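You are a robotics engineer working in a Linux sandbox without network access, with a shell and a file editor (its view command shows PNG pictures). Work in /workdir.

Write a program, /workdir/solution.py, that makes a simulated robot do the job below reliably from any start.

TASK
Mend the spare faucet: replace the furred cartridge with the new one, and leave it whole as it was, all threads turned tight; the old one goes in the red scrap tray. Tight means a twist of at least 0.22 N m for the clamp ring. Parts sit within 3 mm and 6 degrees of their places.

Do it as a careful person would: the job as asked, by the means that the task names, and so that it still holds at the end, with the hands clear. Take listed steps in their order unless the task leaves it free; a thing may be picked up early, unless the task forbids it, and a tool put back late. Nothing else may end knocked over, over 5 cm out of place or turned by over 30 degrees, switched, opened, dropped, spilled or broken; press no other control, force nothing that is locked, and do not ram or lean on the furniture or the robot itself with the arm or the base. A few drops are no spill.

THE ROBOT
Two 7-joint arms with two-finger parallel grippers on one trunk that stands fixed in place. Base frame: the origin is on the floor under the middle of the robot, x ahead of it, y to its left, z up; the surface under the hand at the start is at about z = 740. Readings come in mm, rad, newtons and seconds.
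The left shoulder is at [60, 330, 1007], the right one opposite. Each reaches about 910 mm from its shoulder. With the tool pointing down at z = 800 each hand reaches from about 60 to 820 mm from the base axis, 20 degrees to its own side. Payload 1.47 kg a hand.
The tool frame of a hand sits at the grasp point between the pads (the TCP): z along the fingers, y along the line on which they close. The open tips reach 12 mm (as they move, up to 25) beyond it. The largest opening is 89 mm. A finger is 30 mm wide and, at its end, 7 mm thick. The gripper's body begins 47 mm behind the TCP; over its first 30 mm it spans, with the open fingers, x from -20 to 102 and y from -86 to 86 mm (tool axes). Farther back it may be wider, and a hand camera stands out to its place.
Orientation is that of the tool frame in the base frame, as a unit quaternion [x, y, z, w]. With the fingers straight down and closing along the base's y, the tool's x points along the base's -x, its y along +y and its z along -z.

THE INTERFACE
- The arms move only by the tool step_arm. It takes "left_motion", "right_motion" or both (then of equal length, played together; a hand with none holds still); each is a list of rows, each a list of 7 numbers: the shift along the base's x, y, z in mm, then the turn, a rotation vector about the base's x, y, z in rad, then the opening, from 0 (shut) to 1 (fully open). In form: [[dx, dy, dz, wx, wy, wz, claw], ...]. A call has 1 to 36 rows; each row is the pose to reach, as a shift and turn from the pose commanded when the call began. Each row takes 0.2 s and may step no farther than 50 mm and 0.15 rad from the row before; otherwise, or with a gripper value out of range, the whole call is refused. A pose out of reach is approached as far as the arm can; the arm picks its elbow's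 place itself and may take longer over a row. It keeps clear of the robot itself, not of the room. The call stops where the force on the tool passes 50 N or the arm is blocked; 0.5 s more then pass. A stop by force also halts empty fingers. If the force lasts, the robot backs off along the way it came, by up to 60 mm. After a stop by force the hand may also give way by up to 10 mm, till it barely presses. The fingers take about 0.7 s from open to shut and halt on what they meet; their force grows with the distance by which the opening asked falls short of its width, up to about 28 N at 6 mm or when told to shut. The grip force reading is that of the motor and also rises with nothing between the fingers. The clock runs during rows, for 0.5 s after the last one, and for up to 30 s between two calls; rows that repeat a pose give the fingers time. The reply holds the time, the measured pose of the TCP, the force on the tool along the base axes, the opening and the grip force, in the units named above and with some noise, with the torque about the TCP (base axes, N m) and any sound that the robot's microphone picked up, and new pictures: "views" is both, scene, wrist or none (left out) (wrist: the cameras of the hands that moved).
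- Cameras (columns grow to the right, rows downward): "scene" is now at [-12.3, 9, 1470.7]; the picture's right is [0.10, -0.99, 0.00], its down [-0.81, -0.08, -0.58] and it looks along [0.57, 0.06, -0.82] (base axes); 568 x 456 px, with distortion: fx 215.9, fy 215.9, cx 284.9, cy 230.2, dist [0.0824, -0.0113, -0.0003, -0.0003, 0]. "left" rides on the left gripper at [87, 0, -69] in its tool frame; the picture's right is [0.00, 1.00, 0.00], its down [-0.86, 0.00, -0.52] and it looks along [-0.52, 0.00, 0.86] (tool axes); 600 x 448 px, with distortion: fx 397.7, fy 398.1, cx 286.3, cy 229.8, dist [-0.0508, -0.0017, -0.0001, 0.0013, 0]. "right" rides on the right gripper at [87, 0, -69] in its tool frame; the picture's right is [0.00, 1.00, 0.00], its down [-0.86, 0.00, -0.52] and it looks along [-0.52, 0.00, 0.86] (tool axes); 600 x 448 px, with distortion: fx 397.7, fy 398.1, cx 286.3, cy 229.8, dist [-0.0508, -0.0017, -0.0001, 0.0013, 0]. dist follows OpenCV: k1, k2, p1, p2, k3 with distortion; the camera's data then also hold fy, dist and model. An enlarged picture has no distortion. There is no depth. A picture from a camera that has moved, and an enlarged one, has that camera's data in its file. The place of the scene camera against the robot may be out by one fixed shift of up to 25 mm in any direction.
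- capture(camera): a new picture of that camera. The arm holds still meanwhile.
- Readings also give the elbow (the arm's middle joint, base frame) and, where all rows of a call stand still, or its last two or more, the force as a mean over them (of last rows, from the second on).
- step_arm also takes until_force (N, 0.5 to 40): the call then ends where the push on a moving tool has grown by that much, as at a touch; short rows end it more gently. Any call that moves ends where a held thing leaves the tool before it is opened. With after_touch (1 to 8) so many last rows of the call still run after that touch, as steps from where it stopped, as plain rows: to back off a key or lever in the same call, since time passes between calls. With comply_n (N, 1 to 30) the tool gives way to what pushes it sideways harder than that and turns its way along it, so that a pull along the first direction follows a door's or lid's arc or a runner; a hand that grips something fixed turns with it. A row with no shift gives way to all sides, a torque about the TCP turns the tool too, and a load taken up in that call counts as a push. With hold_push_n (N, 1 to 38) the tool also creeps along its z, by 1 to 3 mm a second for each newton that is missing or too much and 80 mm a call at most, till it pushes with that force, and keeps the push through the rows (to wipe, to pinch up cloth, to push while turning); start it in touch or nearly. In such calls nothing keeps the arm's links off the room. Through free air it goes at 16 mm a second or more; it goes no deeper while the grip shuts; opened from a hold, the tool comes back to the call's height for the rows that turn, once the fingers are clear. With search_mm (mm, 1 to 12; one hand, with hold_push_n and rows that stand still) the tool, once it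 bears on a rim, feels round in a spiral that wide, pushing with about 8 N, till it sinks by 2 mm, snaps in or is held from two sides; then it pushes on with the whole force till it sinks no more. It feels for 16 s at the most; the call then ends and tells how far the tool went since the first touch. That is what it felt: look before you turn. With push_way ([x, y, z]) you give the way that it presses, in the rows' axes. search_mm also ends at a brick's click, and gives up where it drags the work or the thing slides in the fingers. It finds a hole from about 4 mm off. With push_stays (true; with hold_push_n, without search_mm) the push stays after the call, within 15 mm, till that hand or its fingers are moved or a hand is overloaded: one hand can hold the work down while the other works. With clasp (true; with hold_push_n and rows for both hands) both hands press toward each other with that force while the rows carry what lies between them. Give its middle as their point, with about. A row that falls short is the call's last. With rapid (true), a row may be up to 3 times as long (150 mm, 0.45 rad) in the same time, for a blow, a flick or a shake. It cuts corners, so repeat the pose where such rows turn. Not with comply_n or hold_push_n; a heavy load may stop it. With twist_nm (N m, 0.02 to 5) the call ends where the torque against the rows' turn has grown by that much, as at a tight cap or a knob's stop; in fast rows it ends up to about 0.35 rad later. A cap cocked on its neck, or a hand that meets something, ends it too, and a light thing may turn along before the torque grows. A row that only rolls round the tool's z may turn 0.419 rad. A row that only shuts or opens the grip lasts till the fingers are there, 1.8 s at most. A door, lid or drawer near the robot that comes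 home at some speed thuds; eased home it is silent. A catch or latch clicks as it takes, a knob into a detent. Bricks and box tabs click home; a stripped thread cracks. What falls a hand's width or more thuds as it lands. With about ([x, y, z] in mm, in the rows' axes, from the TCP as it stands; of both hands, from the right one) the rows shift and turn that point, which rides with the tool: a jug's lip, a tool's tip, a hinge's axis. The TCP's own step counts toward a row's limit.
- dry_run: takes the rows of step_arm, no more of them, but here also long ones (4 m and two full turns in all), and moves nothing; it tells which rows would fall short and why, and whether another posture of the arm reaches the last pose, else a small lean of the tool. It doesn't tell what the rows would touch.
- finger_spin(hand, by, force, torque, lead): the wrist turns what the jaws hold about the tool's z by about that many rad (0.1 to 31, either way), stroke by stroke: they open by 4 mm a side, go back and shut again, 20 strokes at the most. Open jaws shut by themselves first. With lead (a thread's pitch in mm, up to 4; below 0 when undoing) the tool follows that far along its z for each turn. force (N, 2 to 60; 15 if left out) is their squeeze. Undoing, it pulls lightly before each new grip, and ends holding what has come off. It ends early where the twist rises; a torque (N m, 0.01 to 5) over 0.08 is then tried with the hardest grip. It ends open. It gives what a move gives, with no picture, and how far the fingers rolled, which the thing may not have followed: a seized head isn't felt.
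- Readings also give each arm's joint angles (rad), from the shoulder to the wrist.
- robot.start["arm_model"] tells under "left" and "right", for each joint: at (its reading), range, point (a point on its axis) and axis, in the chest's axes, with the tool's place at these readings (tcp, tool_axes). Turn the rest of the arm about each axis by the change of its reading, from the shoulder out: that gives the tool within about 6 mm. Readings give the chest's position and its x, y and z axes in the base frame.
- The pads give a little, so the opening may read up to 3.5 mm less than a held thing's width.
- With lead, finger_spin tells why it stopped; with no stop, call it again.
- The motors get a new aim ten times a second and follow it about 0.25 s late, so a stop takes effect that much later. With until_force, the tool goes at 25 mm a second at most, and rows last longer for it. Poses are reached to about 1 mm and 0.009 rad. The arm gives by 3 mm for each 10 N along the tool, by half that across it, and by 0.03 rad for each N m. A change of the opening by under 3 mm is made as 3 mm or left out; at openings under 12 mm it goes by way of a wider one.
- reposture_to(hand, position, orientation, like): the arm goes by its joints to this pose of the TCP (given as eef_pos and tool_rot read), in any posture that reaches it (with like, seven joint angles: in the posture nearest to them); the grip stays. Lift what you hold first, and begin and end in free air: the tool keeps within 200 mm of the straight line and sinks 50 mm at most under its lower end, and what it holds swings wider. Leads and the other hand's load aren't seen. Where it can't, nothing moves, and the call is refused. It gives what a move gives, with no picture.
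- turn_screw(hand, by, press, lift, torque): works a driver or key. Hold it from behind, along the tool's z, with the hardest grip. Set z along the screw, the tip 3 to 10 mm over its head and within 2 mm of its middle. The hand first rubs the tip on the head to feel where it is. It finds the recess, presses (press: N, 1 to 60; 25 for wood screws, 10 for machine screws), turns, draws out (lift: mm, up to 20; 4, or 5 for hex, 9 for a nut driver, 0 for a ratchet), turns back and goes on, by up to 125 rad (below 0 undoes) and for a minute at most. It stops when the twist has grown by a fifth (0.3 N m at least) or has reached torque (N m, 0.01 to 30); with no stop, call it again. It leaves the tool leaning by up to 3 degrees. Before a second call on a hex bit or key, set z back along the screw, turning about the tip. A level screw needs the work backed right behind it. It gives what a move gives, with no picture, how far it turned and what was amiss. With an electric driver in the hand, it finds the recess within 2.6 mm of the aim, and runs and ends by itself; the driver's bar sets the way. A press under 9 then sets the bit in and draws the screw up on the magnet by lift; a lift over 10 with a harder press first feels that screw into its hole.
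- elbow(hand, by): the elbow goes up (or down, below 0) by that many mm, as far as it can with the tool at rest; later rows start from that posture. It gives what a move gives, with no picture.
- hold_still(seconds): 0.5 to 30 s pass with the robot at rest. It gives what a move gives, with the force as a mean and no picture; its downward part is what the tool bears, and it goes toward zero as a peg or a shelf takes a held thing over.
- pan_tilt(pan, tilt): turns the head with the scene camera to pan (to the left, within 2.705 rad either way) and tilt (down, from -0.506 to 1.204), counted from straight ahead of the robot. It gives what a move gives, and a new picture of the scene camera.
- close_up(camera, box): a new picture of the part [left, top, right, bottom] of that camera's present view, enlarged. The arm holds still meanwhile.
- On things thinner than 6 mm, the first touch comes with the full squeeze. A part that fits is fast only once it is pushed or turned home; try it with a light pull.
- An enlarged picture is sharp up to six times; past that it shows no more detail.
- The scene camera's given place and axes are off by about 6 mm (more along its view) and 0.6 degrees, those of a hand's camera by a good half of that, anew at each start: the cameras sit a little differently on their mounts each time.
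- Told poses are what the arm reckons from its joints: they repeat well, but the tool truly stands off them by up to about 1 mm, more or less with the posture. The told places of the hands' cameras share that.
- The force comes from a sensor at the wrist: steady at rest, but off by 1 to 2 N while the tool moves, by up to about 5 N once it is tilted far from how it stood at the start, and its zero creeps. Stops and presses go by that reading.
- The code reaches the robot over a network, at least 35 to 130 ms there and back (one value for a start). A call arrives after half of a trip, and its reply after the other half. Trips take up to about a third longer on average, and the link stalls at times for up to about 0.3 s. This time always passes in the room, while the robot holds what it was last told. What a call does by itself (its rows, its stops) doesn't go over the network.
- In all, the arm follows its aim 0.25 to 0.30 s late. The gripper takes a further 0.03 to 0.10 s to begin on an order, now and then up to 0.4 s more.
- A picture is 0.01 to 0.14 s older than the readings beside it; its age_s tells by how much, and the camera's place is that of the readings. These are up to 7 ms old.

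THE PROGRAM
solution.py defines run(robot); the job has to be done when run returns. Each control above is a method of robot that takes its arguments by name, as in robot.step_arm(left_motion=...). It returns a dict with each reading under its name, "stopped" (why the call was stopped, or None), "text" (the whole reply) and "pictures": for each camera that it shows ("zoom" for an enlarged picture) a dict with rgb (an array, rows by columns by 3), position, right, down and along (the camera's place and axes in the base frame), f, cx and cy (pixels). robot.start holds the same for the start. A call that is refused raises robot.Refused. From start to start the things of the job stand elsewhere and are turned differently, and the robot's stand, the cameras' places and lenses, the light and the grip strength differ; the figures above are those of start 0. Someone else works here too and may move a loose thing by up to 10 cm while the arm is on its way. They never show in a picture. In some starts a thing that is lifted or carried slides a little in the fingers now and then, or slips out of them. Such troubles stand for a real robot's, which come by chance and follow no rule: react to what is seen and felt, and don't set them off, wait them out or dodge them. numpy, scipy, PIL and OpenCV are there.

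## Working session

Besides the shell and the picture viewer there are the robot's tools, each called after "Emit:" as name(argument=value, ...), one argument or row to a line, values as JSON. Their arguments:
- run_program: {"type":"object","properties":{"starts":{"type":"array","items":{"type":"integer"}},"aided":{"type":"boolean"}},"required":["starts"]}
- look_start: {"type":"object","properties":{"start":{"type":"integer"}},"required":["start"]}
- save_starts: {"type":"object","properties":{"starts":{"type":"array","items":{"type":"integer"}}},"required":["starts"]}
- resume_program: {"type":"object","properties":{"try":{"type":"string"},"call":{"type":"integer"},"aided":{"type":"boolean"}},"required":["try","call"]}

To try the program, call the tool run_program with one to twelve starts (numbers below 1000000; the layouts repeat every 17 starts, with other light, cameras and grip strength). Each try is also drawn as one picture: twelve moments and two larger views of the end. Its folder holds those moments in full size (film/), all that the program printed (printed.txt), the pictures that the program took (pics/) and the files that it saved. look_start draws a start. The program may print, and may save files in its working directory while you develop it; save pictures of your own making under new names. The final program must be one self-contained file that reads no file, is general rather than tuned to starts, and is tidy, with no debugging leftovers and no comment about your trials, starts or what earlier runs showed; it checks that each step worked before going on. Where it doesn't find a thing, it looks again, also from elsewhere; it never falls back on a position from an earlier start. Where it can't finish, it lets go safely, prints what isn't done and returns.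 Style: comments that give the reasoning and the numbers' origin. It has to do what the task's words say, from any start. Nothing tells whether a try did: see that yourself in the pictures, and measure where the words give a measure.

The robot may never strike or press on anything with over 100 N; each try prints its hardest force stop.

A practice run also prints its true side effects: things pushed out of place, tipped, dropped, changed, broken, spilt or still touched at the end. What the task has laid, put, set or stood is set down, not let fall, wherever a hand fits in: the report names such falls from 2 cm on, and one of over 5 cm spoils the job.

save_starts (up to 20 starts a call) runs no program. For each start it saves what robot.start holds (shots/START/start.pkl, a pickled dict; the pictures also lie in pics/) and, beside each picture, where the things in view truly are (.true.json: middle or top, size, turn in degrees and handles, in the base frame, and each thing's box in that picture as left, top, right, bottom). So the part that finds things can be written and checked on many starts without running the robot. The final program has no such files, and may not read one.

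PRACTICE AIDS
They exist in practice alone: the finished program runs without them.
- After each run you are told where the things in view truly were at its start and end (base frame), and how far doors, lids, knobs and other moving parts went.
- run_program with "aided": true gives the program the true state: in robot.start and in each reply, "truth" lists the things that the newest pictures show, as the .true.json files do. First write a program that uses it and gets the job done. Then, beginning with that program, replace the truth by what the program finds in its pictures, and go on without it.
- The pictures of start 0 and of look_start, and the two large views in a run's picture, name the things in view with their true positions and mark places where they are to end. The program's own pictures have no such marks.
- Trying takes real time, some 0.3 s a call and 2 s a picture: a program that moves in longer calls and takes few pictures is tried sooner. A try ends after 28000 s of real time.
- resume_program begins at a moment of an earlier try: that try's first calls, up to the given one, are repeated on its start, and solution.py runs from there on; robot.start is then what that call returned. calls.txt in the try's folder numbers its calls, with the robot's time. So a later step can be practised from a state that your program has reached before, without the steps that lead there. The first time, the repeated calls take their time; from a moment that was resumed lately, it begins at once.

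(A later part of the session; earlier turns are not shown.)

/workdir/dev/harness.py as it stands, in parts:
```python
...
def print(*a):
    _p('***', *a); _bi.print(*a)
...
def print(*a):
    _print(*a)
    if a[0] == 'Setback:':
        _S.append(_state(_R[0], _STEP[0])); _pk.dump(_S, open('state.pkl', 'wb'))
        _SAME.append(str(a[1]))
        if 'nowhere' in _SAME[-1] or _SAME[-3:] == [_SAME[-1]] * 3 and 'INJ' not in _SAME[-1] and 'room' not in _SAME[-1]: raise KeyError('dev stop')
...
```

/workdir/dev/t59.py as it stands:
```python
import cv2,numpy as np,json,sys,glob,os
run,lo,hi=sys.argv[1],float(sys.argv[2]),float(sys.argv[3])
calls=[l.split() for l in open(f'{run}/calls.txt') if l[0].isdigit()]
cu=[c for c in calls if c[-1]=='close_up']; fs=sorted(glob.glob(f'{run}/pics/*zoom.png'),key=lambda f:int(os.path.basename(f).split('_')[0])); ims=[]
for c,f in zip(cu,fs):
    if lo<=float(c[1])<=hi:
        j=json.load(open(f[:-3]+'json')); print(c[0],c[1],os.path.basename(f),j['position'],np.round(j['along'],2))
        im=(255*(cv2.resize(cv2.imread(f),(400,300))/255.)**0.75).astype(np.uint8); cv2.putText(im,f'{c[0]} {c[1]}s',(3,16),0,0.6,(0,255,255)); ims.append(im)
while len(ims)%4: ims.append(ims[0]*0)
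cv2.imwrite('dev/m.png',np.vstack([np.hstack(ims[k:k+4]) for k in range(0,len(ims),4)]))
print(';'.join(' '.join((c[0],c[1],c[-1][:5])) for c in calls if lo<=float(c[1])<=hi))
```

View /workdir/runs/076_start98503/film.png

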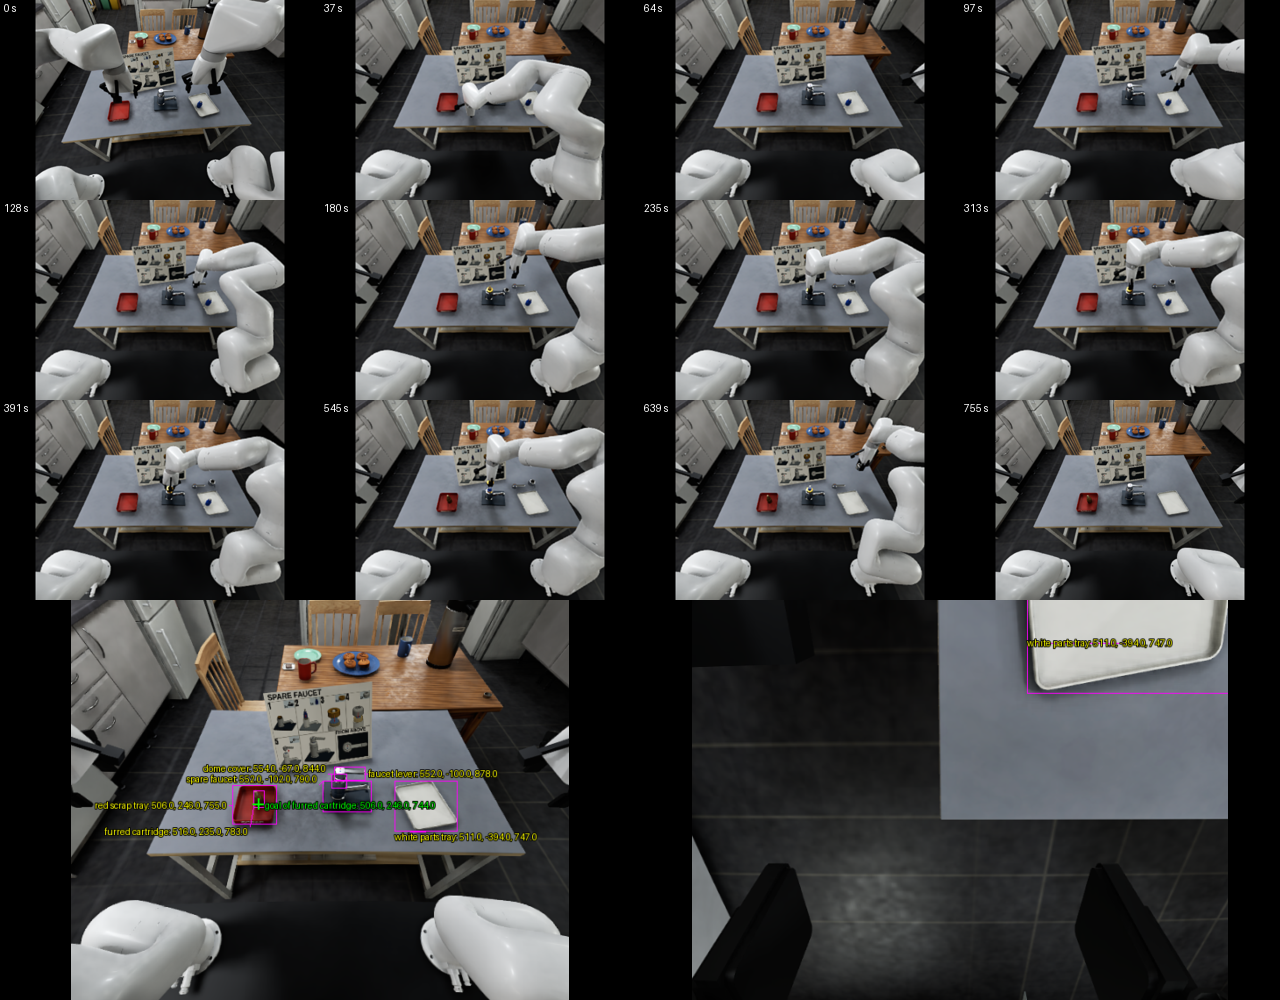

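Emit:
run_program(
  starts=[98513,98514,98515,98516,98517,98518,98519,98520,98521,98522,98523,98524],
  aided=false,
)

```text
start 98513: the program ran to its end; ended at 748 s after 385 calls; force stops 0; side effects: none; picture: runs/077_start98513/film.png
truly, at the start (base frame, mm): spare faucet middle [506.0, -87.0, 790.0], turned -89.0 degrees; new cartridge middle [514.0, -325.0, 783.0], turned -72.0 degrees; dome cover middle [505.0, -52.0, 844.0], turned -89.0 degrees; faucet lever middle [506.0, -85.0, 878.0], turned -89.0 degrees; scrap tray top [453.0, 263.0, 744.0], turned -82.0 degrees
truly, at the end (base frame, mm): spare faucet middle [506.0, -87.0, 790.0], turned -89.0 degrees; new cartridge middle [505.0, -52.0, 845.0], turned -74.0 degrees; dome cover middle [505.0, -52.0, 844.0], turned -68.0 degrees; faucet lever middle [507.0, -85.0, 878.0], turned -88.0 degrees; furred cartridge middle [452.0, 262.0, 783.0], turned -47.0 degrees; scrap tray top [453.0, 263.0, 744.0], turned -82.0 degrees; white parts tray middle [536.0, -360.0, 747.0], turned -72.0 degrees; red scrap tray middle [453.0, 263.0, 755.0], turned -82.0 degrees
Setback: the dome cover slipped out of the fingers
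Setback: the furred cartridge slipped out of the fingers

start 98514: the program ran to its end; ended at 692 s after 380 calls; force stops 0; side effects: none; picture: runs/077_start98514/film.png
truly, at the start (base frame, mm): spare faucet middle [453.0, -99.0, 790.0], turned -104.0 degrees; new cartridge middle [395.0, -355.0, 783.0], turned -84.0 degrees; dome cover middle [461.0, -65.0, 844.0], turned -104.0 degrees; faucet lever middle [453.0, -97.0, 878.0], turned -104.0 degrees; scrap tray top [489.0, 258.0, 744.0], turned -106.0 degrees; white parts tray middle [409.0, -394.0, 747.0], turned -84.0 degrees; red scrap tray middle [489.0, 258.0, 755.0], turned -106.0 degrees
truly, at the end (base frame, mm): spare faucet middle [453.0, -99.0, 790.0], turned -103.0 degrees; dome cover middle [461.0, -65.0, 844.0], turned -106.0 degrees; faucet lever middle [453.0, -97.0, 878.0], turned -103.0 degrees; furred cartridge middle [480.0, 258.0, 762.0], turned 0.0 degrees; scrap tray top [489.0, 258.0, 744.0], turned -106.0 degrees; white parts tray middle [409.0, -394.0, 747.0], turned -84.0 degrees; red scrap tray middle [489.0, 258.0, 755.0], turned -106.0 degrees
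Setback: the furred cartridge slipped out of the fingers

start 98515: the program ran to its end; ended at 589 s after 334 calls; force stops 0; side effects: none; picture: runs/077_start98515/film.png
truly, at the start (base frame, mm): spare faucet middle [504.0, -70.0, 790.0], turned -104.0 degrees; new cartridge middle [416.0, -245.0, 783.0], turned -85.0 degrees; dome cover middle [513.0, -36.0, 844.0], turned -104.0 degrees; faucet lever middle [504.0, -68.0, 878.0], turned -104.0 degrees; scrap tray top [521.0, 313.0, 744.0], turned -81.0 degrees; white parts tray middle [430.0, -284.0, 747.0], turned -85.0 degrees; red scrap tray middle [521.0, 313.0, 755.0], turned -81.0 degrees
truly, at the end (base frame, mm): spare faucet middle [504.0, -69.0, 790.0], turned -104.0 degrees; dome cover middle [513.0, -36.0, 844.0], turned -106.0 degrees; faucet lever middle [504.0, -67.0, 878.0], turned -105.0 degrees; furred cartridge middle [520.0, 315.0, 783.0], turned -104.0 degrees; scrap tray top [521.0, 313.0, 744.0], turned -81.0 degrees; white parts tray middle [430.0, -284.0, 747.0], turned -85.0 degrees; red scrap tray middle [521.0, 313.0, 755.0], turned -81.0 degrees

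start 98516: the program ran to its end; ended at 588 s after 336 calls; force stops 0; side effects: none; picture: runs/077_start98516/film.png
truly, at the start (base frame, mm): spare faucet middle [538.0, -5.0, 790.0], turned -65.0 degrees; new cartridge middle [537.0, -235.0, 783.0], turned -128.0 degrees; dome cover middle [523.0, 27.0, 844.0], turned -65.0 degrees; faucet lever middle [537.0, -3.0, 878.0], turned -65.0 degrees; scrap tray top [524.0, 364.0, 744.0], turned -83.0 degrees; white parts tray middle [520.0, -273.0, 747.0], turned -128.0 degrees; red scrap tray middle [524.0, 364.0, 755.0], turned -83.0 degrees
truly, at the end (base frame, mm): spare faucet middle [538.0, -5.0, 790.0], turned -65.0 degrees; dome cover middle [523.0, 27.0, 844.0], turned -66.0 degrees; faucet lever middle [537.0, -3.0, 878.0], turned -65.0 degrees; furred cartridge middle [524.0, 363.0, 783.0], turned -66.0 degrees; scrap tray top [524.0, 364.0, 744.0], turned -83.0 degrees; red scrap tray middle [524.0, 364.0, 755.0], turned -83.0 degrees; white parts tray middle [520.0, -273.0, 747.0], turned -128.0 degrees

start 98517: the program ran to its end; ended at 614 s after 341 calls; force stops 0; side effects: none; picture: runs/077_start98517/film.png
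truly, at the start (base frame, mm): spare faucet middle [630.0, -94.0, 790.0], turned -91.0 degrees; new cartridge middle [593.0, -342.0, 783.0], turned -105.0 degrees; dome cover middle [631.0, -59.0, 844.0], turned -91.0 degrees; faucet lever middle [630.0, -92.0, 878.0], turned -91.0 degrees; scrap tray top [681.0, 249.0, 744.0], turned -90.0 degrees; white parts tray middle [592.0, -383.0, 747.0], turned -105.0 degrees
truly, at the end (base frame, mm): spare faucet middle [630.0, -94.0, 790.0], turned -91.0 degrees; new cartridge middle [631.0, -59.0, 845.0], turned -104.0 degrees; dome cover middle [631.0, -59.0, 844.0], turned -91.0 degrees; faucet lever middle [630.0, -92.0, 878.0], turned -92.0 degrees; furred cartridge middle [682.0, 248.0, 783.0], turned -91.0 degrees; scrap tray top [681.0, 249.0, 744.0], turned -90.0 degrees; white parts tray middle [592.0, -383.0, 747.0], turned -105.0 degrees

start 98518: the program ran to its end; ended at 620 s after 334 calls; force stops 0; side effects: none; picture: runs/077_start98518/film.png
truly, at the start (base frame, mm): spare faucet middle [584.0, -50.0, 790.0], turned -81.0 degrees; new cartridge middle [574.0, -243.0, 783.0], turned -76.0 degrees; dome cover middle [578.0, -15.0, 844.0], turned -81.0 degrees; faucet lever middle [583.0, -48.0, 878.0], turned -81.0 degrees; scrap tray top [573.0, 314.0, 744.0], turned -83.0 degrees; red scrap tray middle [573.0, 314.0, 755.0], turned -83.0 degrees
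truly, at the end (base frame, mm): spare faucet middle [584.0, -50.0, 790.0], turned -81.0 degrees; dome cover middle [578.0, -15.0, 844.0], turned -79.0 degrees; faucet lever middle [583.0, -48.0, 878.0], turned -82.0 degrees; furred cartridge middle [573.0, 313.0, 783.0], turned -80.0 degrees; scrap tray top [573.0, 314.0, 744.0], turned -83.0 degrees; red scrap tray middle [573.0, 314.0, 755.0], turned -83.0 degrees

start 98519: the program ran to its end; ended at 618 s after 333 calls; force stops 0; side effects: none; picture: runs/077_start98519/film.png
truly, at the start (base frame, mm): spare faucet middle [609.0, -63.0, 790.0], turned -83.0 degrees; new cartridge middle [542.0, -270.0, 783.0], turned -98.0 degrees; dome cover middle [604.0, -28.0, 844.0], turned -83.0 degrees; faucet lever middle [608.0, -61.0, 878.0], turned -83.0 degrees; scrap tray top [583.0, 308.0, 744.0], turned -89.0 degrees
truly, at the end (base frame, mm): spare faucet middle [608.0, -63.0, 790.0], turned -83.0 degrees; new cartridge middle [604.0, -28.0, 845.0], turned -97.0 degrees; dome cover middle [604.0, -28.0, 844.0], turned -82.0 degrees; faucet lever middle [608.0, -61.0, 878.0], turned -83.0 degrees; furred cartridge middle [583.0, 306.0, 783.0], turned -82.0 degrees; scrap tray top [583.0, 308.0, 744.0], turned -89.0 degrees; white parts tray middle [546.0, -311.0, 747.0], turned -98.0 degrees

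start 98520: the program ran to its end; ended at 802 s after 422 calls; force stops 0; side effects: none; picture: runs/077_start98520/film.png
truly, at the start (base frame, mm): spare faucet middle [552.0, -102.0, 790.0], turned -93.0 degrees; new cartridge middle [493.0, -356.0, 783.0], turned -78.0 degrees; dome cover middle [554.0, -67.0, 844.0], turned -93.0 degrees; faucet lever middle [553.0, -100.0, 878.0], turned -93.0 degrees; scrap tray top [506.0, 246.0, 744.0], turned -89.0 degrees; red scrap tray middle [506.0, 246.0, 755.0], turned -89.0 degrees; white parts tray middle [511.0, -394.0, 747.0], turned -78.0 degrees
truly, at the end (base frame, mm): spare faucet middle [552.0, -102.0, 790.0], turned -93.0 degrees; dome cover middle [554.0, -67.0, 844.0], turned -94.0 degrees; faucet lever middle [552.0, -100.0, 878.0], turned -93.0 degrees; furred cartridge middle [504.0, 248.0, 783.0], turned -101.0 degrees; scrap tray top [506.0, 246.0, 744.0], turned -89.0 degrees; white parts tray middle [511.0, -394.0, 747.0], turned -78.0 degrees; red scrap tray middle [506.0, 246.0, 755.0], turned -89.0 degrees
Setback: the lever slipped out of the fingers

start 98521: the program ran to its end; ended at 591 s after 332 calls; force stops 0; side effects: none; picture: runs/077_start98521/film.png
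truly, at the start (base frame, mm): spare faucet middle [637.0, -112.0, 790.0], turned -94.0 degrees; new cartridge middle [677.0, -338.0, 783.0], turned -90.0 degrees; dome cover middle [640.0, -77.0, 844.0], turned -94.0 degrees; faucet lever middle [637.0, -110.0, 878.0], turned -94.0 degrees; scrap tray top [682.0, 249.0, 744.0], turned -100.0 degrees
truly, at the end (base frame, mm): spare faucet middle [637.0, -112.0, 790.0], turned -94.0 degrees; new cartridge middle [639.0, -76.0, 845.0], turned -90.0 degrees; dome cover middle [639.0, -77.0, 844.0], turned -95.0 degrees; faucet lever middle [637.0, -110.0, 878.0], turned -95.0 degrees; furred cartridge middle [681.0, 252.0, 783.0], turned -94.0 degrees; scrap tray top [682.0, 249.0, 744.0], turned -100.0 degrees

start 98522: the program ran to its end; ended at 584 s after 336 calls; force stops 0; side effects: none; picture: runs/077_start98522/film.png
truly, at the start (base frame, mm): spare faucet middle [479.0, -39.0, 790.0], turned -95.0 degrees; new cartridge middle [475.0, -272.0, 783.0], turned -101.0 degrees; dome cover middle [482.0, -4.0, 844.0], turned -95.0 degrees; faucet lever middle [479.0, -37.0, 878.0], turned -95.0 degrees; scrap tray top [533.0, 299.0, 744.0], turned -95.0 degrees; red scrap tray middle [533.0, 299.0, 755.0], turned -95.0 degrees
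truly, at the end (base frame, mm): spare faucet middle [479.0, -39.0, 790.0], turned -95.0 degrees; dome cover middle [482.0, -4.0, 844.0], turned -97.0 degrees; faucet lever middle [479.0, -37.0, 878.0], turned -96.0 degrees; furred cartridge middle [535.0, 302.0, 783.0], turned -96.0 degrees; scrap tray top [533.0, 299.0, 744.0], turned -95.0 degrees; white parts tray middle [477.0, -313.0, 747.0], turned -101.0 degrees; red scrap tray middle [533.0, 299.0, 755.0], turned -95.0 degrees

start 98523: the program ran to its end; ended at 667 s after 369 calls; force stops 0; side effects: none; picture: runs/077_start98523/film.png
truly, at the start (base frame, mm): spare faucet middle [535.0, 3.0, 790.0], turned -77.0 degrees; new cartridge middle [512.0, -253.0, 783.0], turned -64.0 degrees; dome cover middle [527.0, 37.0, 844.0], turned -77.0 degrees; faucet lever middle [535.0, 5.0, 878.0], turned -77.0 degrees; scrap tray top [535.0, 356.0, 744.0], turned -93.0 degrees; white parts tray middle [538.0, -284.0, 747.0], turned -64.0 degrees; red scrap tray middle [535.0, 356.0, 755.0], turned -93.0 degrees
truly, at the end (base frame, mm): spare faucet middle [535.0, 3.0, 790.0], turned -77.0 degrees; new cartridge middle [527.0, 37.0, 845.0], turned -67.0 degrees; dome cover middle [527.0, 37.0, 844.0], turned -77.0 degrees; faucet lever middle [534.0, 5.0, 878.0], turned -78.0 degrees; furred cartridge middle [536.0, 353.0, 783.0], turned -78.0 degrees; scrap tray top [535.0, 356.0, 744.0], turned -93.0 degrees; red scrap tray middle [535.0, 356.0, 755.0], turned -93.0 degrees; white parts tray middle [538.0, -284.0, 747.0], turned -64.0 degrees
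Setback: the clamp ring slipped out of the fingers

start 98524: the program ran to its end; ended at 737 s after 389 calls; force stops 0; side effects: none; picture: runs/077_start98524/film.png
truly, at the start (base frame, mm): spare faucet middle [662.0, -97.0, 790.0], turned -89.0 degrees; new cartridge middle [689.0, -342.0, 783.0], turned -93.0 degrees; dome cover middle [662.0, -62.0, 844.0], turned -89.0 degrees; faucet lever middle [662.0, -95.0, 878.0], turned -89.0 degrees; scrap tray top [630.0, 257.0, 744.0], turned -84.0 degrees
truly, at the end (base frame, mm): spare faucet middle [662.0, -97.0, 790.0], turned -89.0 degrees; new cartridge middle [661.0, -62.0, 845.0], turned -93.0 degrees; dome cover middle [661.0, -62.0, 844.0], turned -84.0 degrees; faucet lever middle [663.0, -95.0, 878.0], turned -88.0 degrees; furred cartridge middle [631.0, 255.0, 761.0], turned 0.0 degrees; scrap tray top [630.0, 257.0, 744.0], turned -84.0 degrees
Setback: the furred cartridge slipped out of the fingers
```

```bash
cd /workdir && md5sum solution.py /tmp/solution_final_h.py; grep -n -i -E "truth|pickle|open\(.*['\"]|debug|trial|start [0-9]" solution.py | cut -c1-140 | head; cat runs/07[67]_start*/printed.txt | sort | uniq -c; python3 - <<'E'
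import cv2,numpy as np
a=[cv2.imread(f'runs/077_start{s}/film.png')[:600] for s in (98514,98524)]
cv2.imwrite('dev/m.png',np.vstack(a))
E
for s in 98514 98524; do echo $s; ls runs/077_start$s/pics | grep -c zoom; grep -n hold_still runs/077_start$s/calls.txt; done
```

```text
4c4bc4a09e4ee8906a7ab389f98ee26b  solution.py
4c4bc4a09e4ee8906a7ab389f98ee26b  /tmp/solution_final_h.py
      5 Setback: the clamp ring slipped out of the fingers
      3 Setback: the dome cover slipped out of the fingers
      4 Setback: the furred cartridge slipped out of the fingers
      2 Setback: the lever slipped out of the fingers
98514
124
177:177 325.7 s hold_still
98524
138
154:154 293.2 s hold_still
```

```bash
cd /workdir && python3 dev/t59.py runs/077_start98514 325 450 2>&1 | cut -c1-120 | tail -30 >/dev/null; cp dev/m.png dev/m1.png; python3 dev/t59.py runs/077_start98524 293 470 2>&1 | cut -c1-120 | tail -1 >/dev/null; python3 - <<'E'
import cv2,numpy as np
a=[cv2.imread(f) for f in ('dev/m1.png','dev/m.png')]
a=[cv2.resize(x,None,fx=0.55,fy=0.55,interpolation=cv2.INTER_AREA) for x in a]
h=max(x.shape[0] for x in a)
cv2.imwrite('dev/m2.png',np.hstack([np.pad(x,((0,h-x.shape[0]),(0,20),(0,0))) for x in a])); print(h)
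E
```

```text
990
```

View /workdir/dev/m2.png

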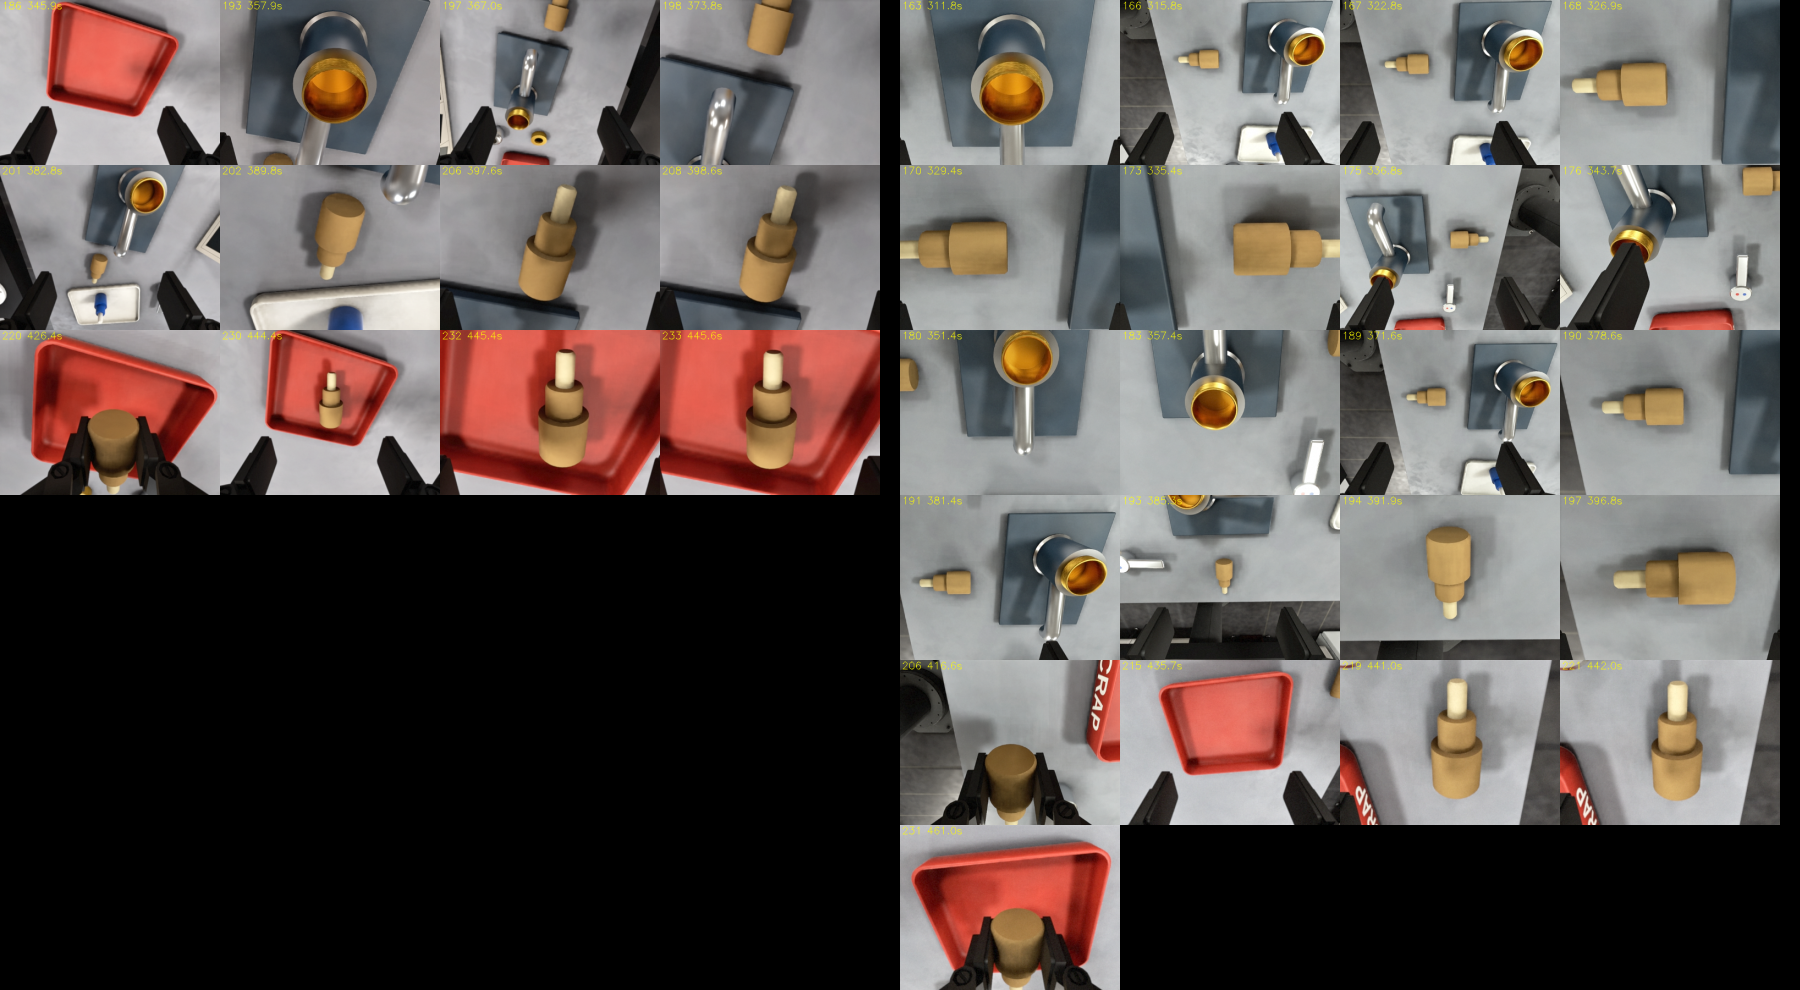

